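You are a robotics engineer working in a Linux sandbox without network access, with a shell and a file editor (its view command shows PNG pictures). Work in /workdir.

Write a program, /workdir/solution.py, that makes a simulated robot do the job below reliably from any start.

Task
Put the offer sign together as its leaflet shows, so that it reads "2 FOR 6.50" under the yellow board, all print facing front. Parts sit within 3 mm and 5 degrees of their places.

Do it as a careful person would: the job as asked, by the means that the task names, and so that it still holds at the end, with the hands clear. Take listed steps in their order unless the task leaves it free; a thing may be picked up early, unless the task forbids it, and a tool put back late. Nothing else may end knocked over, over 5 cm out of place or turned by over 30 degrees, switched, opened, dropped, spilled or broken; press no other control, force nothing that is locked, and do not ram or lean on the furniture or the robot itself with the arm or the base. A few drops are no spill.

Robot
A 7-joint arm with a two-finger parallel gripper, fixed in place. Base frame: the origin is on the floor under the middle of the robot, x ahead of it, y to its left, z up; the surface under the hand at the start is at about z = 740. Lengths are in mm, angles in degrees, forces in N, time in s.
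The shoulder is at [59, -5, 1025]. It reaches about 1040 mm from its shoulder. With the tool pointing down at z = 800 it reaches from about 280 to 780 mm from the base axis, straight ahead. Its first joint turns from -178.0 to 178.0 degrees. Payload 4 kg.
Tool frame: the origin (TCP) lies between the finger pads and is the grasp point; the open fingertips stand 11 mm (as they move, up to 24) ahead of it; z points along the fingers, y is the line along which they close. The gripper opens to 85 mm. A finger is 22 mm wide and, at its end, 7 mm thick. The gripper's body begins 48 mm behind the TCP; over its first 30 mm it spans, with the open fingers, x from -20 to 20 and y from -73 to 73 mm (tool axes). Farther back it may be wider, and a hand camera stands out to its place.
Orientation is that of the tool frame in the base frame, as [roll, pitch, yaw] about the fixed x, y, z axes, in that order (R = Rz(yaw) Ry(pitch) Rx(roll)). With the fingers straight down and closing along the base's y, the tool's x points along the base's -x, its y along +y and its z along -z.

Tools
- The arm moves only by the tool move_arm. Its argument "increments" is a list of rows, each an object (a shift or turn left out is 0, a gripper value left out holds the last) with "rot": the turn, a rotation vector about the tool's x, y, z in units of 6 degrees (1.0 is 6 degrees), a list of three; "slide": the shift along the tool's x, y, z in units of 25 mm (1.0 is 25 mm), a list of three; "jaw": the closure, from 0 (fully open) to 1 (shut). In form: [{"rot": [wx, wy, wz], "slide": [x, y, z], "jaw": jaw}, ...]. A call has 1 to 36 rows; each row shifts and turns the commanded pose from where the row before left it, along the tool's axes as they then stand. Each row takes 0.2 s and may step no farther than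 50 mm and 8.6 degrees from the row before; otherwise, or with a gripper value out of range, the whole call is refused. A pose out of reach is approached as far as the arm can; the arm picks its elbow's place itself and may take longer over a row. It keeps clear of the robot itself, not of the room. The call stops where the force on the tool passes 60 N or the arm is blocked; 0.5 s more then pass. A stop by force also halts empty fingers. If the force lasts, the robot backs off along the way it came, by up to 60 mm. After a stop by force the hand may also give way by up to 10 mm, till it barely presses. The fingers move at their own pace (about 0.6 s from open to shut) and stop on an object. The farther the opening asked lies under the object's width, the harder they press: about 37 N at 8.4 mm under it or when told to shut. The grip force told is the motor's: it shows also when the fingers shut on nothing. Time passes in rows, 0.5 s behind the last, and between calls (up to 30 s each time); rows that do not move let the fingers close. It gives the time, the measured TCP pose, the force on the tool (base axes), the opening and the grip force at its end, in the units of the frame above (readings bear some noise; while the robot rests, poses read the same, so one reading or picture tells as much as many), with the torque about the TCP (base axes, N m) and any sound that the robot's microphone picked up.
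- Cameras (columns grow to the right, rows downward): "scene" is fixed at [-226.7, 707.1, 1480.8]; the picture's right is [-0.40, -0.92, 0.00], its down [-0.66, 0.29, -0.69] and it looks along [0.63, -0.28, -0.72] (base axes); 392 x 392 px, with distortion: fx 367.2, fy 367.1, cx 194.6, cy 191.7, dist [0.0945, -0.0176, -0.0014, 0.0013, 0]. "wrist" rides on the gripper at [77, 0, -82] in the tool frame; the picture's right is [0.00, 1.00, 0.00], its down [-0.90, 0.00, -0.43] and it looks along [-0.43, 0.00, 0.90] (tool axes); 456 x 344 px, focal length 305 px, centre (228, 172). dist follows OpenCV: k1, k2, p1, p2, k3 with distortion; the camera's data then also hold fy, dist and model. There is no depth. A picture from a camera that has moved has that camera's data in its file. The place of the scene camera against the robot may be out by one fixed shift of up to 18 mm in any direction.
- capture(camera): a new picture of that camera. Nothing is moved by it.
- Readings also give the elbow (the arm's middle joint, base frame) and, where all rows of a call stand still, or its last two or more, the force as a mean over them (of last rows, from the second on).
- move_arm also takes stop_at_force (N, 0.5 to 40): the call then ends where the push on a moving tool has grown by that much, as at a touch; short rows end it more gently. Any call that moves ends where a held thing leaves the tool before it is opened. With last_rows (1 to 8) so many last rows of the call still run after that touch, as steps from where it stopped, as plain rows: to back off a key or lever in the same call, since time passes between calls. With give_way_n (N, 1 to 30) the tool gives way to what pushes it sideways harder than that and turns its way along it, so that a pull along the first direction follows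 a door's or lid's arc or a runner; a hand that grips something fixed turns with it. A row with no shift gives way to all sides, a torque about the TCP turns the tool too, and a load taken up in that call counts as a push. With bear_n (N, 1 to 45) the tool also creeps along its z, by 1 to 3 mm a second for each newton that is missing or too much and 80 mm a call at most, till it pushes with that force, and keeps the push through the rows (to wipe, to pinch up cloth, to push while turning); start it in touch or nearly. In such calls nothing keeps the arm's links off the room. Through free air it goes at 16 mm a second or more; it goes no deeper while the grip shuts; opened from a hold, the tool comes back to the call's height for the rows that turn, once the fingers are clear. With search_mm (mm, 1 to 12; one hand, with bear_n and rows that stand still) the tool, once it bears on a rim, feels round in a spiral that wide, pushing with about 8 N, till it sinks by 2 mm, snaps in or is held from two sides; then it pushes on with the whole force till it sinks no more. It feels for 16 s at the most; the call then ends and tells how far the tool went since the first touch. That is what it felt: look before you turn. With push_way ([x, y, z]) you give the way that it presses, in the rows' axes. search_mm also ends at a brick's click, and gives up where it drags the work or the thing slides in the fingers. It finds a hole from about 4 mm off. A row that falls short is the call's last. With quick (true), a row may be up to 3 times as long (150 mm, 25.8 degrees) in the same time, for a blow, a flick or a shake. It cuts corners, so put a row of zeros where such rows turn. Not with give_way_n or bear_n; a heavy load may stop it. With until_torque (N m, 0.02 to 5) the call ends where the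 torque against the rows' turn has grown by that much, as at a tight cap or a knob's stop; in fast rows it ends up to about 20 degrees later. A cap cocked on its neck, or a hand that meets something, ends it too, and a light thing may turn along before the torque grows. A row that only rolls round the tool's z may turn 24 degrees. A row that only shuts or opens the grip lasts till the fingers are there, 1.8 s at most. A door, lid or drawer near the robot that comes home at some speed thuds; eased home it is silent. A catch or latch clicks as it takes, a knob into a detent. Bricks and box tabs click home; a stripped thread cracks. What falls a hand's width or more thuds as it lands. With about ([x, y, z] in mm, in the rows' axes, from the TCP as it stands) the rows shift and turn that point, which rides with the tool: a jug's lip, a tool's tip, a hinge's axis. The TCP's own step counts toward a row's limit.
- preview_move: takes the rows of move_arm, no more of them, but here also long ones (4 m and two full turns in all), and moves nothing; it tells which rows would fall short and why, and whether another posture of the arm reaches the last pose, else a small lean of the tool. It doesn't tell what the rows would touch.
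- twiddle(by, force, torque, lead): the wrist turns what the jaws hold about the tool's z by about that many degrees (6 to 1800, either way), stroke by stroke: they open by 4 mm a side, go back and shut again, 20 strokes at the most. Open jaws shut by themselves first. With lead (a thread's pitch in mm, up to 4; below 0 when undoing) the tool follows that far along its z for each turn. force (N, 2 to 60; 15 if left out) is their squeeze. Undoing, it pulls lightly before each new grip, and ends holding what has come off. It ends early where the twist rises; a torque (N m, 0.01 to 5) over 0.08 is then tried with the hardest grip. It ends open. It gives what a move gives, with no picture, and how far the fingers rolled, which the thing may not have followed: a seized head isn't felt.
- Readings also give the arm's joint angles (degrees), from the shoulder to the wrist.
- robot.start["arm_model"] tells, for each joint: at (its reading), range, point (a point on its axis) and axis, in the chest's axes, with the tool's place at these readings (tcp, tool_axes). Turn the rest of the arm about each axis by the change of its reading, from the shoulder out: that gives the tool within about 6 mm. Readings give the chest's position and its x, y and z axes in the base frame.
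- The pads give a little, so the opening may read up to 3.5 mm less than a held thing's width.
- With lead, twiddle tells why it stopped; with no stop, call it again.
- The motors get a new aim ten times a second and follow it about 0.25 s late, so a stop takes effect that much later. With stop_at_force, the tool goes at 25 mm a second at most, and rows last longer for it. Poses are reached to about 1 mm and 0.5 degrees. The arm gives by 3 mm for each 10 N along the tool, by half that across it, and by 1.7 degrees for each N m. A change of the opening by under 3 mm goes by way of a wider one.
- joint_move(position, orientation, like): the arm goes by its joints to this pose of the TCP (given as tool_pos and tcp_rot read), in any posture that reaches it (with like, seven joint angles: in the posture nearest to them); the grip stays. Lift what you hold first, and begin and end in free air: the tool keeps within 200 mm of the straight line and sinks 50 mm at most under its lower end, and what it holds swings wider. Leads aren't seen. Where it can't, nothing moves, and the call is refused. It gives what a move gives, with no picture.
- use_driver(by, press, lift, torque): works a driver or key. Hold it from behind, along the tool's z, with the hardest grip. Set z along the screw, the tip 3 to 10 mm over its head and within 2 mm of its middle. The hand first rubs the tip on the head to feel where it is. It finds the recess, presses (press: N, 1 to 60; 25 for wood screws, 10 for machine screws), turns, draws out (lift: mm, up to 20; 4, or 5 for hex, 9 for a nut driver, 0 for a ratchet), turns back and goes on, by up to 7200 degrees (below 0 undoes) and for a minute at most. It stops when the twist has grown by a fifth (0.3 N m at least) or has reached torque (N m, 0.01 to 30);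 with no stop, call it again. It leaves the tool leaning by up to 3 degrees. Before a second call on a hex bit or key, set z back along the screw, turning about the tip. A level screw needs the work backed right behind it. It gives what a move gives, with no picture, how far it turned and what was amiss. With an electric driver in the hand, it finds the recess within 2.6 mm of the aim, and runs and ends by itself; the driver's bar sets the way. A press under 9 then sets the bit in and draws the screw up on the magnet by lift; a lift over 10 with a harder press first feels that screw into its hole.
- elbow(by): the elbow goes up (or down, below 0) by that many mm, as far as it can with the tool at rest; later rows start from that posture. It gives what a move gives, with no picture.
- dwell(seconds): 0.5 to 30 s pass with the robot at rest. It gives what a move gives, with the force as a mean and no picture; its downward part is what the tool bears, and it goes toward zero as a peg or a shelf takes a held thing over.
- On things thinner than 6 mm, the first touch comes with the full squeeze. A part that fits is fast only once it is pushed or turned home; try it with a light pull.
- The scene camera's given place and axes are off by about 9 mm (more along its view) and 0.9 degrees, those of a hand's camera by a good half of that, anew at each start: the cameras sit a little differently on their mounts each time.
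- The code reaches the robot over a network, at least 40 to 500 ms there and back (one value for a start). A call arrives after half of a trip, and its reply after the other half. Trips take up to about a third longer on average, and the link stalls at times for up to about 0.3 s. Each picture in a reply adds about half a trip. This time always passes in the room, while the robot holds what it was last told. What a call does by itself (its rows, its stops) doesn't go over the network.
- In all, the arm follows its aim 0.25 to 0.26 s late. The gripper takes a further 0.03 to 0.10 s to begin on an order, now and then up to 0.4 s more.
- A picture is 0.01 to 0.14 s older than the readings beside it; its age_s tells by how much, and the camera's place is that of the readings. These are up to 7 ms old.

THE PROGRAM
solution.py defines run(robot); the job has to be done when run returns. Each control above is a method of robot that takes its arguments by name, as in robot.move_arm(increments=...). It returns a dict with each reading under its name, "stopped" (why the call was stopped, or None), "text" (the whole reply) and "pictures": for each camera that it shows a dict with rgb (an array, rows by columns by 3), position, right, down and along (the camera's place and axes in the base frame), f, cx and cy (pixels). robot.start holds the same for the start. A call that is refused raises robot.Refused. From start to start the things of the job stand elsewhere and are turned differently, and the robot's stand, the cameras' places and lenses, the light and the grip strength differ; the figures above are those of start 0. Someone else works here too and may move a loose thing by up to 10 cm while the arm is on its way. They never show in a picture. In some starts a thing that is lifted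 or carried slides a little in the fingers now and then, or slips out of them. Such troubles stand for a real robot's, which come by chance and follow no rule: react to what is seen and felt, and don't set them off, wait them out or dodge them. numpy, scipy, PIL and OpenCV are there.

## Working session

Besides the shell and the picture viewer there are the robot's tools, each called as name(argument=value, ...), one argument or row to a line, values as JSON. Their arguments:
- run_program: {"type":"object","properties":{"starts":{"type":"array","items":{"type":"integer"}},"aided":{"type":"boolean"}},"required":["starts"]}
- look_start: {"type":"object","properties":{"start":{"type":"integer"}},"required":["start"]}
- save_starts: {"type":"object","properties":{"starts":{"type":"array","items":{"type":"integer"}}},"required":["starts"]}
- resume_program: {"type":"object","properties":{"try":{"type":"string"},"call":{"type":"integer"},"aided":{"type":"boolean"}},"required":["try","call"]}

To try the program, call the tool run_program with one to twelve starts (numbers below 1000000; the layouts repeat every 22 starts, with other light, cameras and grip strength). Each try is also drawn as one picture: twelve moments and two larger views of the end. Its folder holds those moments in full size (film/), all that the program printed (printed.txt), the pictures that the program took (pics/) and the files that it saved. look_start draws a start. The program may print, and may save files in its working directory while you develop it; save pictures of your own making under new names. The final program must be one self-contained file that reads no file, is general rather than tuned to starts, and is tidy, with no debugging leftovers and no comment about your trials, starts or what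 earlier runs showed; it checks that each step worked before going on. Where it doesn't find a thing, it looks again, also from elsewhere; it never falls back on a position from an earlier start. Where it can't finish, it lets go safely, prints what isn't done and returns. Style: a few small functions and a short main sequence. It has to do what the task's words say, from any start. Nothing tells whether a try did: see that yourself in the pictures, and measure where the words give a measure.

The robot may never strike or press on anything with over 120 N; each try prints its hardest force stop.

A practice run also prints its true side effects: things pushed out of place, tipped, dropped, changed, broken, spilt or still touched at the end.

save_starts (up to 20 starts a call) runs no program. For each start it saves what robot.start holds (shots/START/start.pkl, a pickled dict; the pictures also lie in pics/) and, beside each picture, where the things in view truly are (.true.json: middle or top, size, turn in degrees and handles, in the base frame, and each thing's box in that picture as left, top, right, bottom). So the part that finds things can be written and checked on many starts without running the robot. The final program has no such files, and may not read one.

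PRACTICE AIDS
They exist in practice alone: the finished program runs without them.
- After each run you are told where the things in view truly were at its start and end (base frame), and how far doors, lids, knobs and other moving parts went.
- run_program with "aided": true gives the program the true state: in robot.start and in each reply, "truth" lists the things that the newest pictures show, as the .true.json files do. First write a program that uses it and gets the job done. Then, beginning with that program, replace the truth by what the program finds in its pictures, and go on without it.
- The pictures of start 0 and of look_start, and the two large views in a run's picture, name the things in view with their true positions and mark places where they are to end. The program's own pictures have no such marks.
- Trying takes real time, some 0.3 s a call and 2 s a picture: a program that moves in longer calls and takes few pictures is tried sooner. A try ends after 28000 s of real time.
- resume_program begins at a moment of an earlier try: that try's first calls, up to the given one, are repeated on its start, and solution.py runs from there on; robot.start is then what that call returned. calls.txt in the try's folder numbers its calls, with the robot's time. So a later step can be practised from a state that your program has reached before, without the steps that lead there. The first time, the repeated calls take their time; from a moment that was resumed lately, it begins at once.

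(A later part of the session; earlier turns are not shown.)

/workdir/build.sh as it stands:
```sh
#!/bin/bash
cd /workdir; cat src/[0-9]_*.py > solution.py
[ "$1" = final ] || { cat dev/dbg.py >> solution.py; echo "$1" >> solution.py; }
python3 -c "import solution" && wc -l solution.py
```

```bash
cd /workdir && ./build.sh final && grep -n "development\|pickle\|open(\|truth\|_p(" solution.py; awk 'length>120' solution.py; wc -l solution.py; sed -n '/STEP board/,$p' runs/034_start434/log.txt | cut -c1-220 | head -120
```

```text
1433 solution.py
1433 solution.py
STEP board call 280
  [pic 71 call 282 t=700] q [ -65.   43.    9.   51.   -8.   85. -138.]
    track stand 0.51 [ 0.2 -2.4  0. ] [ 0.   0.  -0.5]
    track board 0.65 [0.  0.6 0. ] [ 0.6 -0.  -0.1]
    read_board board 0.65 [ 344.7 -593.7  746. ] [  -0.3    0.6 -120.2]
  PLAN board [ 344.7 -593.7  746. ] [  -0.3    0.6 -120.2] w3 c1.0 -> insert joint 0
  [pic 72 call 286 t=714] q [-77.  63. -42.  44.  37.  83. 108.]
    track board 0.93 [-0.  -0.4 -0. ] [ 0.   0.  -0.1]
  move True {'stop_at_force': 4} err [ 0.7  0.8 -0.2] [-0.1  0.1 -0.3] F [0.5, 0.0, -0.8] Tq [0.03, 0.02, 0.02] w 20.8  call 287
  PICKED board grasp [-0.  -0.  71.8] [  0. 180.   0.] skew [-0.  0.  0.] [-0. -0. -0.] w 2.7 17.4
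  move True {'stop_at_force': 15} err [-0.9 -0.5 -0.5] [-0.   0.1 -0.2] F [0.9, 1.3, 0.0] Tq [0.0, 0.0, -0.03] w 2.7  call 289
  elbow [-70.  59. -17.  46.  15.  77. 118.] 
  [pic 73 call 292 t=728] q [-73.  27. -16.  86.   8.  67.  97.]
    track foot 0.71 [ 1.   0.2 -0. ] [ 0.   0.  -0.1]
    track post 0.77 [-0.1  0.2  0. ] [0. 0. 0.]
    track post 0.00 [-0.  0.  0.] [0. 0. 0.]
    shift [-0.03  0.09  0.  ] slack 0.0
INJECTED side+
  move True {'step': 3, 'stop_at_force': 2.5} err [0.1 0.  0. ] [-0.1  0.   0.3] F [0.0, -0.1, -0.2] Tq [0.0, -0.03, 0.03] w 2.7  call 294
  move True {'step': 1.2, 'stop_at_force': 2.5} err [ 1.  -0.2  0.3] [-0.1  0.  -0.2] F [-0.8, 0.4, -0.7] Tq [0.02, -0.02, 0.02] w 2.7  call 295
  move True {'step': 4, 'stop_at_force': 10} err [-0.4 -0.3 -0.4] [-0.1  0.  -0.2] F [-0.1, 1.1, -1.3] Tq [0.0, 0.0, -0.02] w 2.7  call 296
  move False {'step': 1.2, 'stop_at_force': 8} err [-0.7  0.5 -4.5] [-0.1 -0.4 -0.1] F [0.4, 0.6, 0.1] Tq [0.0, 0.03, -0.01] w 2.7 stopped in row 14: touch call 297
  SEAT [ 4.1  0.7 -1.5] [ 0.1 -0.4  0.1]
  [pic 74 call 303 t=761] q [ -39.   20.   51.   83.  -12.   88. -139.]
  elbow [ -50.   17.   34.   82.   -7.   87. -145.] 
  [pic 75 call 306 t=766] q [-58.  32.  16.  61.  -2.  85. -67.]
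    track foot 0.70 [-0.  -0.5 -0. ] [0.  0.  0.1]
    read_board board 0.91 [ 257.  -511.   814.5] [  -1.    -1.5 -138.6]
  CHECK board 0.91 [3.2 0.6 0.5] [ 0.8 -1.1 -0. ]
  [pic 76 call 309 t=775] q [-83.  39. -27.  75.  19.  70.  96.]
    track board 0.91 [-0.   0.1 -0. ] [0. 0. 0.]
  move True {'stop_at_force': 4} err [0.8 0.5 0.5] [ 0.1  0.1 -0.1] F [0.6, 0.0, -0.2] Tq [0.03, -0.03, 0.02] w 19.8  call 310
  PICKED board grasp [-0.  -0.  71.8] [  0. 180.   0.] skew [0. 0. 0.] [-0. -0. -0.] w 2.9 17.0
  move True {'step': 1, 'stop_at_force': 3} err [-1.8 -0.4 -0.8] [-0.  -0.1 -0.1] F [-2.2, -1.7, -0.2] Tq [-0.07, 0.07, 0.02] w 2.9  call 312
  SEAT [3.3 1.  1.5] [ 0.8 -1.3  0.1]
  elbow [-80.  38. -22.  75.  15.  69.  98.] 
  [pic 77 call 319 t=799] q [ -46.   18.   41.   82.   -9.   88. -142.]
  elbow [ -72.   16.    4.   81.    1.   87. -153.] 
  [pic 78 call 322 t=805] q [-72.  33. -12.  60.  14.  86. -78.]
    track foot 0.70 [ 0.  -0.3 -0. ] [0.  0.  0.1]
    read_board board 0.88 [ 256.9 -510.4  815.2] [  -0.6   -1.3 -138.4]
  CHECK board 0.88 [3.2 0.1 1.1] [ 0.8 -0.8  0.1]
  PLAN board [ 256.9 -510.4  815.2] [  -0.6   -1.3 -138.4] w3 c1.0 -> insert joint 0
  [pic 79 call 325 t=816] q [-95.  46. -54.  74.  38.  76.  84.]
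    track board 0.91 [ 0.   0.1 -0. ] [-0. -0. -0.]
  move True {'stop_at_force': 4} err [ 0.4 -0.8  0.2] [-0.   0.1 -0.3] F [-0.2, -0.2, 0.2] Tq [0.03, -0.01, 0.0] w 21.2  call 326
  PICKED board grasp [-0.  -0.  71.8] [  0. 180.   0.] skew [0. 0. 0.] [ 0. -0.  0.] w 2.8 16.9
  move True {'stop_at_force': 15} err [-1.1 -0.3 -0.3] [-0.1  0.  -0.2] F [1.1, 0.3, 0.0] Tq [0.02, 0.0, -0.02] w 2.8  call 328
  elbow [-78.  38. -17.  76.  12.  67. 102.] 
  [pic 80 call 331 t=830] q [-75.  28. -18.  86.   9.  67.  96.]
    track foot 0.69 [-0.2  0.  -0. ] [0. 0. 0.]
    track post 0.76 [-0.2 -0.   0. ] [ 0.  0. -0.]
    track post 0.00 [-0.  0.  0.] [ 0.  0. -0.]
    shift [-0.08 -0.01  0.  ] slack 0.0
  move True {'step': 3, 'stop_at_force': 2.5} err [ 0.4 -0.6 -0.1] [ 0.  -0.1 -0.1] F [-0.4, -0.8, -0.3] Tq [0.02, 0.0, 0.01] w 2.8  call 333
  move True {'step': 1.2, 'stop_at_force': 2.5} err [ 0.5 -0.8 -0.7] [ 0.  -0.1 -0.1] F [-0.4, -0.8, 0.6] Tq [0.0, 0.03, 0.0] w 2.8  call 334
  move True {'step': 4, 'stop_at_force': 10} err [-1.1  0.3 -0. ] [-0.  -0.1  0.4] F [-0.1, 0.3, -1.1] Tq [0.0, 0.0, -0.02] w 2.8  call 335
  move False {'step': 1.2, 'stop_at_force': 8} err [-0.4  0.7 -8.2] [ 0.1 -0.1  0.3] F [-1.9, -0.2, 0.6] Tq [0.03, 0.01, 0.05] w 3.4 stopped in row 12: touch call 336
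  SEAT [0.4 0.6 2.2] [-0.1 -0.1 -0.3]
  [pic 81 call 342 t=862] q [ -42.   19.   48.   82.  -12.   88. -139.]
  elbow [ -52.   17.   32.   82.   -6.   88. -145.] 
  [pic 82 call 345 t=867] q [-60.  32.  12.  61.   1.  84. -69.]
    track foot 0.71 [ 0.7  0.  -0. ] [ 0.  0. -0.]
    read_board board 0.86 [ 258.7 -508.   815.7] [  -0.     0.1 -138.6]
  CHECK board 0.86 [ 0.7 -0.2  1.7] [-0.1  0.  -0.1]
DONE board
STEP 3 call 345
DONE 3
STEP 8. call 345
DONE 8.
END cpu 85 pics 82 calls 346 rss 408
```

```bash
cd /workdir && cat src/6_job.py
```

```text
# ---------------------------------------------------------------- finding the next part

def placed(bench, step):
    """The step's part as it is to end."""
    return Thing(step.shape, bench.the(bench.sign).T @ step.place if step.mates else step.place)


def inspect(bench, thing):
    """Measure a standing block or end piece from close by, if need be from two sides, and read its print."""
    shapes, others = BLOCKS if thing.shape in BLOCKS else [END], bench.around(thing)
    for side in bearing(-thing.T[:, 1]) + np.array([0, 160]):
        view = bench.look_at(thing.centre, side + np.array([-20, 20, -45, 45]), (35, 25, 17, 0, -20), 220)
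        seen = explain(view, shapes, view.project(thing.centre), others)
        seen.score = view.support(seen, others) * coloured([view], seen)
        if seen.score > SURE:
            seen = seen if thing.shape is END else read_block(view, seen)
            break
    if seen.score < SURE and thing.score > CERTAIN and not bench.fresh:
        raise Trouble(f"the {thing.shape.name} is not where it was")
    bench.update(thing, seen)
    return seen


def locate_block(bench, step):
    unread = [t for t in bench.all(*BLOCKS) if t.text in (None, step.name)]
    for block in sorted(unread, key=lambda t: (not t.text, t.shape is not step.shape, bearing(t.centre))):
        for _ in range(2):
            block = block if block.text else inspect(bench, block)
        if block.text == step.name:
            return block


def locate_end(bench, step):
    for end in bench.all(END):
        end = inspect(bench, end)
        if end.score > SURE:
            return end


def track_post(view, post, span, others):
    """Measure a standing post, and which way its groove faces."""
    seen = best(track(view, post.turned(spin(yaw)), span, others, post.T @ up(15)) for yaw in range(0, 360, 90))
    return read_post([view], seen)


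def locate_post(bench, step):
    rack = bench.the(RACK)
    side = bearing(rack.centre - bench.arm.shoulder)
    view = bench.look_at(rack.centre + (0, 0, 50), side + np.array([150, -150]), away=250)
    rack = bench.measure(view, rack, flat(5, 3))
    posts = [track_post(view, post.moved(rack.T), (0.6, 0.6, 0, 2, 2, 4), [rack]) for post in POSTS_IN_RACK]
    bench.things = bench.around(*bench.all(POST)) + [post for post in posts if post.score > SURE]
    return next(iter(bench.all(POST)), None)


def locate_board(bench, step):
    full = bench.the(FULL_STAND)
    view = bench.look_at(full.centre, [bench.near_side(full)], away=330)
    full = bench.measure(view, full, flat(5, 2))
    stand = Thing(STAND, full.T)
    board = track(view, BOARD_IN_STAND.moved(full.T), (5, 0.5, 0, 2, 0, 0.3), [stand], full.T @ up(14))
    board = read_board(view, board)
    bench.update(full, stand, board)
    return board


def look_at_place(bench, step):
    """Two pictures of the part's place. The row of blocks has play, so the foot is also measured by itself."""
    sign, part, size, views = bench.the(bench.sign), placed(bench, step), step.shape.size.max(), []
    for side, slant, least in (bench.near_side(sign), 35, 1.65 * size), (bearing(sign.T[:, 0]), 15, 0):
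        sides = side + np.array([0, 25, -25, 180])
        views.append(bench.look_at(part.centre, sides, (slant, slant - 10), max(190 + size / 2, least)))
    sign = bench.measure(views[1], sign, flat(8, 2), part.T, [part])
    if step.shape in (*BLOCKS, BOARD):
        others = [*bench.around(sign), *[t.moved(sign.T) for t in bench.seated[1:]], placed(bench, step)]
        sign.T = fit(Thing(FOOT, sign.T), views, part.T, flat(2, 1), others, (4, 3, 2)).T
    return views


def ways_to_sit(step):
    """Poses in the joint: home or short of it; also a block outside its groove, a post turned, the board cocked."""
    ways = [up(z) for z in range(0, step.depth - 12, 4)]
    if step.shape is POST:
        return [T @ spin(yaw) for T in [*ways, pose((-2, 0, 0)), pose((2, 0, 0))] for yaw in range(0, 360, 90)]
    if step.shape is BOARD:
        return ways + [pose((-tilt * abs(tilt) / 24, 0, step.depth - 2 * abs(tilt)), (0, tilt, 0))
                       for tilt in np.r_[-21:-3, 4:22]]
    return ways + [pose((x, 0, z)) for x, z in product(range(-2, 20, 2), (0, 5))]


def locate_in_joint(bench, step):
    """The part, if it is seen wholly or partly in its joint."""
    views, place = look_at_place(bench, step), placed(bench, step).T
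    part = best(fit(Thing(step.shape, place @ T), views, place @ pose(step.shape.centre), (2, 1, 2, 1, 1, 1),
                    bench.things, (4, 3, 2)) for T in ways_to_sit(step))
    if part.score > SURE:
        read = {BOARD: partial(read_board, views[0]), POST: partial(read_post, views)}.get(step.shape)
        bench.things.append(read(part) if read else part)
        return bench.things[-1]


def read_fallen(bench, views, part):
    """Tell a fallen part's front from its back. A board that topples keeps its ends where they were."""
    views = sorted(views, key=lambda view: abs(facing(view, part)))
    if part.shape is BOARD:
        swapped = bench.left and part.T[:, 0] @ bench.left.T[:, 0] < 0
        return read_board(views[-1], part.turned(spin(180)) if swapped else part, DOWN)
    for view in views if part.shape in BLOCKS else ():
        part = read_block(view, part)
    return part


def doubtful(bench, shape):
    """Things noted as standing on the table that might really be the fallen part."""
    return [t for t in bench.all(*DOVETAILED) if t.shape.name == shape.name and not t.text
            and (t.score < CERTAIN or all(norm(t.centre - old.centre) > 8 for old in bench.before))]


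def surroundings(bench, shape):
    """All other things, the sign as its single parts."""
    sign = bench.the(bench.sign)
    parts = [part.moved(sign.T) for part in [Thing(PLATE, pose()), *bench.seated]]
    return bench.around(sign, *doubtful(bench, shape)) + parts


def masks_of(views, shape, others):
    """Colour masks for a part that may lie behind the other things, or on those of another colour."""
    alike = [t for t in others if t.shape.colours[0] in shape.colours or t.shape is LEAFLET]
    tall = [t for t in others if t.shape not in (PLATE, RACK, STAND)]
    return {view: np.maximum(colour_mask(view, shape, alike), colour_mask(view, shape, alike + tall)) for view in views}


def examine(bench, step, spot):
    """The part, however it lies, if pictures from four sides show it near this spot."""
    shape, others, side = step.shape, surroundings(bench, step.shape), bearing(spot - bench.arm.shoulder)
    views = [bench.look_at(spot, [side + turn], (35, 25, 12, 0), 190 + 0.7 * shape.size.max())
             for turn in (-135, -45, 45, 135)]
    part = read_fallen(bench, views, explain_fallen(masks_of(views, shape, others), shape, spot, others))
    right = part.text == step.name if part.text or shape in BLOCKS and part.upright else True
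    if right and part.score > SURE and overlap(part, others) < 0.25 and (shape is POST or coloured(views, part)):
        same = [t for t in doubtful(bench, shape) if distance(t.centre[None], part.solids) < 10]
        bench.things = bench.around(*same) + [part]
        return part


def locate_fallen(bench, step):
    masks = masks_of(bench.views, step.shape, surroundings(bench, step.shape))
    for spot in patches(masks, step.shape, (bench.left or placed(bench, step)).centre)[:3]:
        part = examine(bench, step, spot)
        if part:
            return part


def locate(bench, step):
    ways = [locate_fallen, step.locate] if bench.left else [step.locate, locate_fallen]
    for way in [locate_in_joint] + ways if bench.left and step.mates else ways:
        part = way(bench, step)
        if part:
            return part
    raise Trouble(f'the part "{step.name}" is not to be found')


# ---------------------------------------------------------------- handling

Grasp = namedtuple("Grasp", "T width cost")
Approach = namedtuple("Approach", "cost T opening")
Way = namedtuple("Way", "cost action")
BACK = up(-55)
SKEWS = list(product((0, -11, 11), (0, -15, 15, -30, 30), (0, -20, 20)))
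ROLLS = [(0, roll, 0) for roll in (0, -9, 9, -15, 15, -30, 30)]  # A thin part squares itself between the pads.
SIDES = [spin(180), pose(), spin(90), spin(270), pose(turn=(90, 0, 0)), pose(turn=(-90, 0, 0))]


@lru_cache(None)
def grasps(shape):
    """Tool poses in the part's axes. The first is from its top, with the camera over its tongue."""
    points = {POST: [(0, 0, z) for z in (81, 50, 95, 15)], BOARD: [(x, 0, 54) for x in (0, -45, 45, -90, 90)]}
    points, found = points.get(shape, [(0, 0, 26)]), []
    for point, side, lean, depth in product(points, SIDES, [*range(0, 360, 15), -9, 9], (6, 1, -3)):
        across = abs(side[:3, 1]) > 0.5
        width = TENON if point[2] < 20 else shape.size[across][0]
        if shape.size[across] < OPEN and depth + shape.size.min() / 2 > 2:
            tips = pose(np.where(across, shape.centre, point)) @ side @ DOWN @ pose(turn=(0, lean, 0)) @ up(depth)
            T = tips @ up(-fingertip(width))
            if distance(shape.points, hand_at(T, width).solids[4:]).min() > 0:
                found.append(Grasp(T, width, 1 + (6 - depth) / 10 + 0.3 * (not across[1]) + points.index(point) / 3))
    return found


def approach(bench, part, where, grasp, askew=False, lift=40):
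    """The easiest way to this grasp with the part at that pose; its cost is infinite where there is none."""
    ways, pivot = [Approach(np.inf, None, None)], up(fingertip(grasp.width) - 12)
    for shift, roll, yaw in SKEWS if askew else ROLLS if grasp.width < 5 else SKEWS[:1]:
        T, skew = where @ grasp.T, abs(roll) + abs(yaw)
        if shift or skew:
            T = pose(shift * T[:3, 0] * (1, 1, 0)) @ T @ pivot @ pose(turn=(roll, 0, yaw)) @ inv(pivot)
        span = grasp.width + 0.55 * skew
        if T[2, 2] > -0.45 or span > OPEN - 5:
            continue
        height = min(hand_at(T, span).height, hand_at(T, span + 9).height)
        if height > 0.1 and all(map(bench.arm.reaches, (T, T @ BACK, up(lift) @ T))):
            gap = bench.clearance([hand_at(on_way, span + 9) for on_way in (T, T @ up(-28), up(lift) @ T)], part)
            cost = grasp.cost + 6 * (1 + T[2, 2]) + (abs(shift) + skew) / 10 + ramp(gap, 12, 0) + ramp(height, 2, 0)
            ways += [Approach(cost, T, span + (9 if skew else np.clip(6 + gap, 9, 18)))] * int(gap > 1.5)
    return min(ways, key=lambda way: way.cost)


def free_spots(bench, part):
    """A few roomy, bare places amid the things seen on the table, and so away from its edge."""
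    area = cv2.convexHull(np.float32(np.vstack(bench.area)))
    others = np.vstack([thing.points[:, :2] for thing in bench.things if thing is not part])
    patch = np.mgrid[-4:5, -4:5, :1].reshape(3, -1).T
    patch = patch[norm(patch, axis=1) < 4.2] * (part.shape.size.max() / 8 + 2)
    rated, spots = [], []
    for turn, radius in product(range(-45, 46, 3), range(400, 661, 20)):
        spot = bench.outward(bench.ahead + turn, radius)[:3, 3]
        margin, room = cv2.pointPolygonTest(area, tuple(spot[:2]), True), norm(others - spot[:2], axis=1).min()
        bare, seen = np.sum([[sample(mask, view.project(spot + patch)[None]).sum()
                              for mask in (view.masks["table"], view.free)] for view in bench.views], 0)
        if margin > 25 and bare > 0.8 * seen and room > patch.max() + 5:
            rated.append((min(room, 100) + min(margin, 60) / 2 - norm(spot - part.centre) / 20, tuple(spot)))
    for _, spot in sorted(rated, reverse=True):
        if all(norm(other - spot) > 70 for other in spots):
            spots.append(np.array(spot))
    return spots[:4]


def attitudes(shape):
    """The turns with which the shape stands firmly, and those with which it lies."""
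    lying = [(90, 0, 0), (-90, 0, 0), (0, 90, 0), (0, -90, 0)]
    return ([(0, 0, 0)], lying[:3]) if shape in DOVETAILED else ([], lying if shape is POST else lying[:2])


def rests(bench, part, turns):
    """Poses of the part on the table, tipped by each of these turns. The board lies overhanging the rack."""
    turns = [spin(yaw) @ pose(turn=turn) for turn, yaw in product(turns, range(0, 360, 30))]
    if part.shape is not BOARD:
        return [on_table(part.shape, spot, turn).T for spot, turn in product(free_spots(bench, part), turns)]
    return [rack.T @ up(RACK.size[2] - TABLE) @ on_table(BOARD, turn[:3, 2] * (RACK.size / 2 - 10), turn).T
            for rack, turn in product(bench.all(RACK), turns)]


def easiest_rest(bench, part, grasp):
    goals = rests(bench, part, sum(attitudes(part.shape), []))
    costs = [approach(bench, part, goal, grasp).cost for goal in goals]
    if min(costs, default=np.inf) == np.inf:
        raise Trouble(f"there is no room to put the {part.shape.name} down")
    return goals[np.argmin(costs)]


def way_in(bench, step, part, grasp):
    """The easiest way to put the part in its place with this grasp. If that leaves it turned, it is taken again."""
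    ways = [Way(np.inf, None)]
    if part.shape not in DOVETAILED or grasp is grasps(part.shape)[0] or not step.mates:
        for yaw in {POST: (0, 90, -90, 180), BOARD: (0, 180)}.get(part.shape, [0]):
            turned = step._replace(place=step.place @ spin(yaw))
            goal = placed(bench, turned).T
            cost = approach(bench, part, goal, grasp, lift=step.depth + HOVER).cost + 4 * bool(yaw)
            action = partial(insert, bench, turned) if step.mates else partial(set_aside, bench, step, goal)
            ways.append(Way(cost, action))
    return min(ways, key=lambda way: way.cost)


def plan(bench, step, part, first):
    """Given the first cost of each grasp: which one to take, and whether to set the part in or down with it."""
    shape, stops = part.shape, []
    ways = [way_in(bench, step, part, grasp) for grasp in grasps(shape)]
    for turns in [], *attitudes(shape):
        for goal in rests(bench, part, turns) if turns else ():
            stops.append((goal, np.array([approach(bench, part, goal, grasp).cost for grasp in grasps(shape)])))
        for goal, costs in stops * 2:
            onward = min(costs + [way.cost for way in ways]) + norm(goal - part.T, axis=0) @ (0.1, 0, 0, 0.002)
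            ways = [way if way.cost <= cost else Way(cost, partial(set_aside, bench, step, goal))
                    for way, cost in zip(ways, costs + onward)]
        total = np.add(first, [way.cost for way in ways])
        if total.min() < np.inf:
            return total.argmin(), ways[total.argmin()].action
    raise Trouble(f"the {shape.name} cannot be handled where it is")


def pick(bench, part, grasp, way):
    arm, aim = bench.arm, inv(part.T) @ way.T
    arm.grip(way.opening)
    bench.travel(way.T @ BACK)
    span = (0, 3, 0, 0, 0, 0.3) if part.shape is BOARD and part.upright else flat(3, 3)
    part = bench.measure(bench.snap(), part, span, pose(part.centre) @ spin(bearing(part.T[:, 0])))
    arm.go(part.T @ aim, stop_at_force=4)
    arm.grip(0)
    if not grasp.width - 2.5 < arm.opening < way.opening - 4:
        raise Trouble(f"the fingers missed the {part.shape.name}")
    off = inv(arm.tool) @ part.T @ grasp.T
    bench.update(part)
    bench.held = [replace(part, T=pose(off[:3, 3] * (1, 0, 1), turn_of(off) * (0, 1, 0)) @ inv(grasp.T))]
    bench.grasp, bench.before, bench.fresh = grasp, list(bench.things), False


def take(bench, step, part):
    """Pick the part up and return what to do with it. Where it is hemmed in, it is taken askew and laid free."""
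    choice = grasps(part.shape)
    ways = [approach(bench, part, part.T, grasp) for grasp in choice]
    if min(way.cost for way in ways) < np.inf:
        index, action = plan(bench, step, part, [way.cost for way in ways])
    else:
        ways = [approach(bench, part, part.T, grasp, askew=True) for grasp in choice]
        index = np.argmin([way.cost for way in ways])
        if ways[index].cost == np.inf:
            raise Trouble(f"the fingers cannot get at the {part.shape.name}")
        action = partial(set_aside, bench, step, easiest_rest(bench, part, choice[index]))
    pick(bench, part, choice[index], ways[index])
    bench.arm.go(up(40) @ bench.arm.aim, stop_at_force=15)
    return action


def look_in_hand(bench):
    """Take a picture, and measure from it how the part now sits in the fingers."""
    if not bench.holding():
        raise Trouble("the part has slipped out of the fingers")
    view, tool, part = bench.snap(), bench.arm.tool, bench.held[0]
    if part.shape is not BOARD:
        seen = track(view, part.moved(tool), (10, 0.3, 16, 0.2, 6, 0.2), frame=tool)
        bench.held = [seen.moved(inv(tool)) if seen.score > 0.3 else part]
    return view


def release(bench):
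    arm, width = bench.arm, bench.grasp.width
    bench.left = bench.held.pop().moved(arm.tool)
    arm.grip(width + np.clip(6 + bench.clearance([hand_at(arm.tool, width + 9)]), 9, 18))
    arm.go(arm.aim @ BACK, step=10)


def set_down(bench, goal, leeway):
    """Lower the held part till it touches, and let go if that is within leeway of the goal."""
    bench.travel(up(35) @ goal @ bench.grasp.T)
    look_in_hand(bench)
    bench.arm.move(up(-4) @ goal @ inv(bench.held[0].T), step=2, stop_at_force=3)
    if (bench.arm.tool @ bench.held[0].T - goal)[2, 3] > leeway:
        raise Trouble("something is in the way on the table")
    release(bench)


def set_aside(bench, step, goal):
    """Put the held part down for a new grasp. Returns it if it lies; standing, it is found like any other."""
    set_down(bench, goal, leeway=40 if step.shape is BOARD else 14)
    if not bench.left.upright:
        return examine(bench, step, bench.left.centre)
    bench.parked.append(replace(bench.left, T=goal))
    bench.things, bench.left = bench.things + bench.parked[-1:], None


# ---------------------------------------------------------------- assembly

Step = namedtuple("Step", "name shape locate place mates depth")
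WORDING = ("2", "FOR", "6.", "5", "0")
HOVER = 20


def leaflet_steps():
    """place is on the foot, mates are the parts that take this one, depth is how far it slides in."""
    x = -102.6
    for index, name in enumerate((*WORDING, "end piece")):
        shape = SHAPE_OF.get(name, END)
        half = shape.solids[..., 0].max()
        yield Step(name, shape, locate_end if shape is END else locate_block, pose((x + half, 0, 12)), [index], 50)
        x += 2 * half + 0.3
    yield Step("left post", POST, locate_post, pose((-118.9, 0, 32)), [0], 30)
    yield Step("right post", POST, locate_post, pose((118.9, 0, 32), (0, 0, 180)), [6], 30)
    yield Step("board", BOARD, locate_board, up(74), [7, 8], 63)


def sight_joint(bench, step):
    """With the part over its joint: its seat on the foot, and its seat in its mates as they now stand."""
    aside = pose((70, 50, 0)) if step.shape is BOARD else pose()
    over = up(step.depth + HOVER) @ placed(bench, step).T @ inv(bench.held[0].T)
    over = min(over @ aside, over @ DOWN @ aside @ DOWN, key=lambda T: norm(bench.arm.wrist(T)))
    bench.travel(bench.arm.raised(over, 0))
    view = look_in_hand(bench)
    sign = bench.measure(view, bench.the(bench.sign), flat(4, 1.5), placed(bench, step).T)
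    parts, shifts = [part.moved(sign.T) for part in bench.seated], []
    span = 3.5 if step.shape is POST else 0.5, 0.5, 0, 0, 0, 0
    for mate in [parts[index] for index in step.mates]:
        others = bench.around(sign) + [part for part in parts if part is not mate] + [Thing(PLATE, sign.T)]
        shifts.append(track(view, mate, span, others, sign.T).centre - mate.centre)
    place, shift, along = placed(bench, step).T, np.mean(shifts, axis=0), sign.T[:3, 0]
    return pose(along * (shift @ along - bench.slack)) @ place, pose(shift) @ place


def enter(bench, step):
    """Dab the held part on its joint, in a widening spiral, till it goes in. Returns its seat."""
    arm = bench.arm
    play, spread, depth, force = {POST: (0, (0.8, 0.8), 12, 4), BOARD: (0, (1.6, 0.5), 20, 2.5)}.get(
        step.shape, (0.5, (0.35, 0.35), 12, 4))
    for count in range(14):
        seat, joint = sight_joint(bench, step)
        x, y = spin(137.5 * count)[:2, 0] * np.sqrt(count) * spread
        mouth = joint @ pose((x + play, y, step.depth)) @ inv(bench.held[0].T)
        arm.go(up(HOVER - 2) @ mouth, step=10)
        if all(arm.move(up(z) @ mouth, step=pace, stop_at_force=force) for z, pace in ((4, 3), (-depth, 1.2))):
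            if (arm.tool - mouth)[:, 3] @ seat[:, 0] < 1.7 or step.shape not in DOVETAILED:
                return seat
        arm.go(up(HOVER) @ mouth, step=4)
    raise Trouble(f"the {step.shape.name} does not enter its joint")


def insert(bench, step):
    """Slide the held part home, wiggling it if it catches, and let go. Returns the part as it is then seen."""
    def at(*offset):
        return seat @ pose(offset) @ inv(bench.held[0].T)

    arm, seat = bench.arm, enter(bench, step)
    arm.move(at(0, 0, 9), step=4, stop_at_force=10)
    arm.move(at(0, 0, -6), step=1.2, stop_at_force=8)
    for width in (2, 3):
        short = (arm.tool - at(0, 0, 0))[2, 3]
        if short > 2.5:
            wiggle = [at(x * width, y * width, short - 2.5) for x, y in ((0, 0), (-0.3, 1), (-0.6, -1), (0, 0))]
            arm.move(*wiggle, at(0, 0, -6), step=0.8, stop_at_force=12)
    release(bench)
    part = locate_in_joint(bench, step)
    return centre_board(bench, step, part) if part and step.shape is BOARD else part


def centre_board(bench, step, board):
    """The board has play between the posts: if it sits to one side, slide it to the middle."""
    along = board.T[:3, 0]
    shift = along * ((placed(bench, step).centre - board.centre) @ along)
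    if norm(shift) < 1.4 or not in_place(bench, step, board.moved(pose(shift))):
        return board
    pick(bench, board, bench.grasp, Approach(0, board.T @ bench.grasp.T, 20))
    bench.arm.move(pose(shift) @ bench.arm.aim, step=1, stop_at_force=3)
    release(bench)
    return locate_in_joint(bench, step)


def in_place(bench, step, part):
    """A spare need only stand as it did, or where someone else has put it."""
    place = placed(bench, step)
    shift, turn = norm(part.centre - place.centre), norm(turn_of(inv(place.T) @ part.T))
    if step.mates:
        return shift < 3 and turn < 5
    return part.upright and (turn < 22 if shift < 40 else all(norm(part.centre - t.centre) > 20 for t in bench.parked))


def bring(bench, step):
    """Handle the step's part till it is seen in its place."""
    part = None
    if bench.held:
        first = [0 if grasp is bench.grasp else np.inf for grasp in grasps(step.shape)]
        part = plan(bench, step, bench.held[0].moved(bench.arm.tool), first)[1]()
    for _ in range(6):
        part = part or locate(bench, step)
        if in_place(bench, step, part):
            bench.grasp = bench.left = None
            return part
        part = take(bench, step, part)()
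    raise Trouble(f"the {step.shape.name} does not stay in its place")


def set_in(bench, step):
    """Bring the part into its joint; from then on it belongs to the sign."""
    part, sign = bring(bench, step), bench.the(bench.sign)
    bench.slack = (part.centre - placed(bench, step).centre) @ sign.T[:3, 0] * (step.shape in BLOCKS)
    bench.seated.append(Thing(step.shape, step.place))
    bench.sign = joined(PLATE, *bench.seated)
    bench.things = bench.around(sign, part) + [Thing(bench.sign, sign.T)]


def note_spares(bench):
    """Steps that stand the unused blocks back as they are now, should a falling part knock them over."""
    steps = [Step(text, SHAPE_OF[text], locate_block, None, [], 0) for text in SHAPE_OF if text not in WORDING]
    found = [(step, locate_block(bench, step)) for step in steps]
    return [step._replace(place=block.T) for step, block in found if block]


def back_off(bench):
    if not bench.holding():
        bench.arm.grip(bench.arm.opening + 10)
    bench.arm.move(bench.arm.raised(bench.arm.aim, max(bench.arm.aim[2, 3], TABLE + 150)), stop_at_force=15)


def persist(bench, action, *arguments):
    """Do the action; where it goes wrong, look at the table again, from other places, and retry."""
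    for bench.swing in (0, 6, -12, 18, 24, 30):
        try:
            if bench.swing or not bench.things:
                back_off(bench)
                bench.survey()
            return action(bench, *arguments)
        except (Trouble, bench.robot.Refused) as trouble:
            print(f"Setback: {trouble}.")
            last = trouble
    raise Trouble(last)


def withdraw(bench):
    """Put down whatever is still held, and take the hand clear."""
    if bench.holding():
        set_down(bench, easiest_rest(bench, bench.held[0].moved(bench.arm.tool), bench.grasp), leeway=40)
    bench.travel(bench.overview(bench.ahead))


def run(robot):
    bench, steps = Bench(robot), list(leaflet_steps())
    try:
        persist(bench, Bench.calibrate)
        steps += persist(bench, note_spares)
        while steps:
            persist(bench, set_in if steps[0].mates else bring, steps[0])
            steps.pop(0)
    except Trouble as trouble:
        undone = [step.name for step in steps if step.mates] or [f"spare {steps[0].name}"]
        print(f"Not in place: {undone}. Reason: {trouble}.")
    try:
        persist(bench, withdraw)
    except Trouble as trouble:
        print(f"The hand is not clear: {trouble}.")
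```

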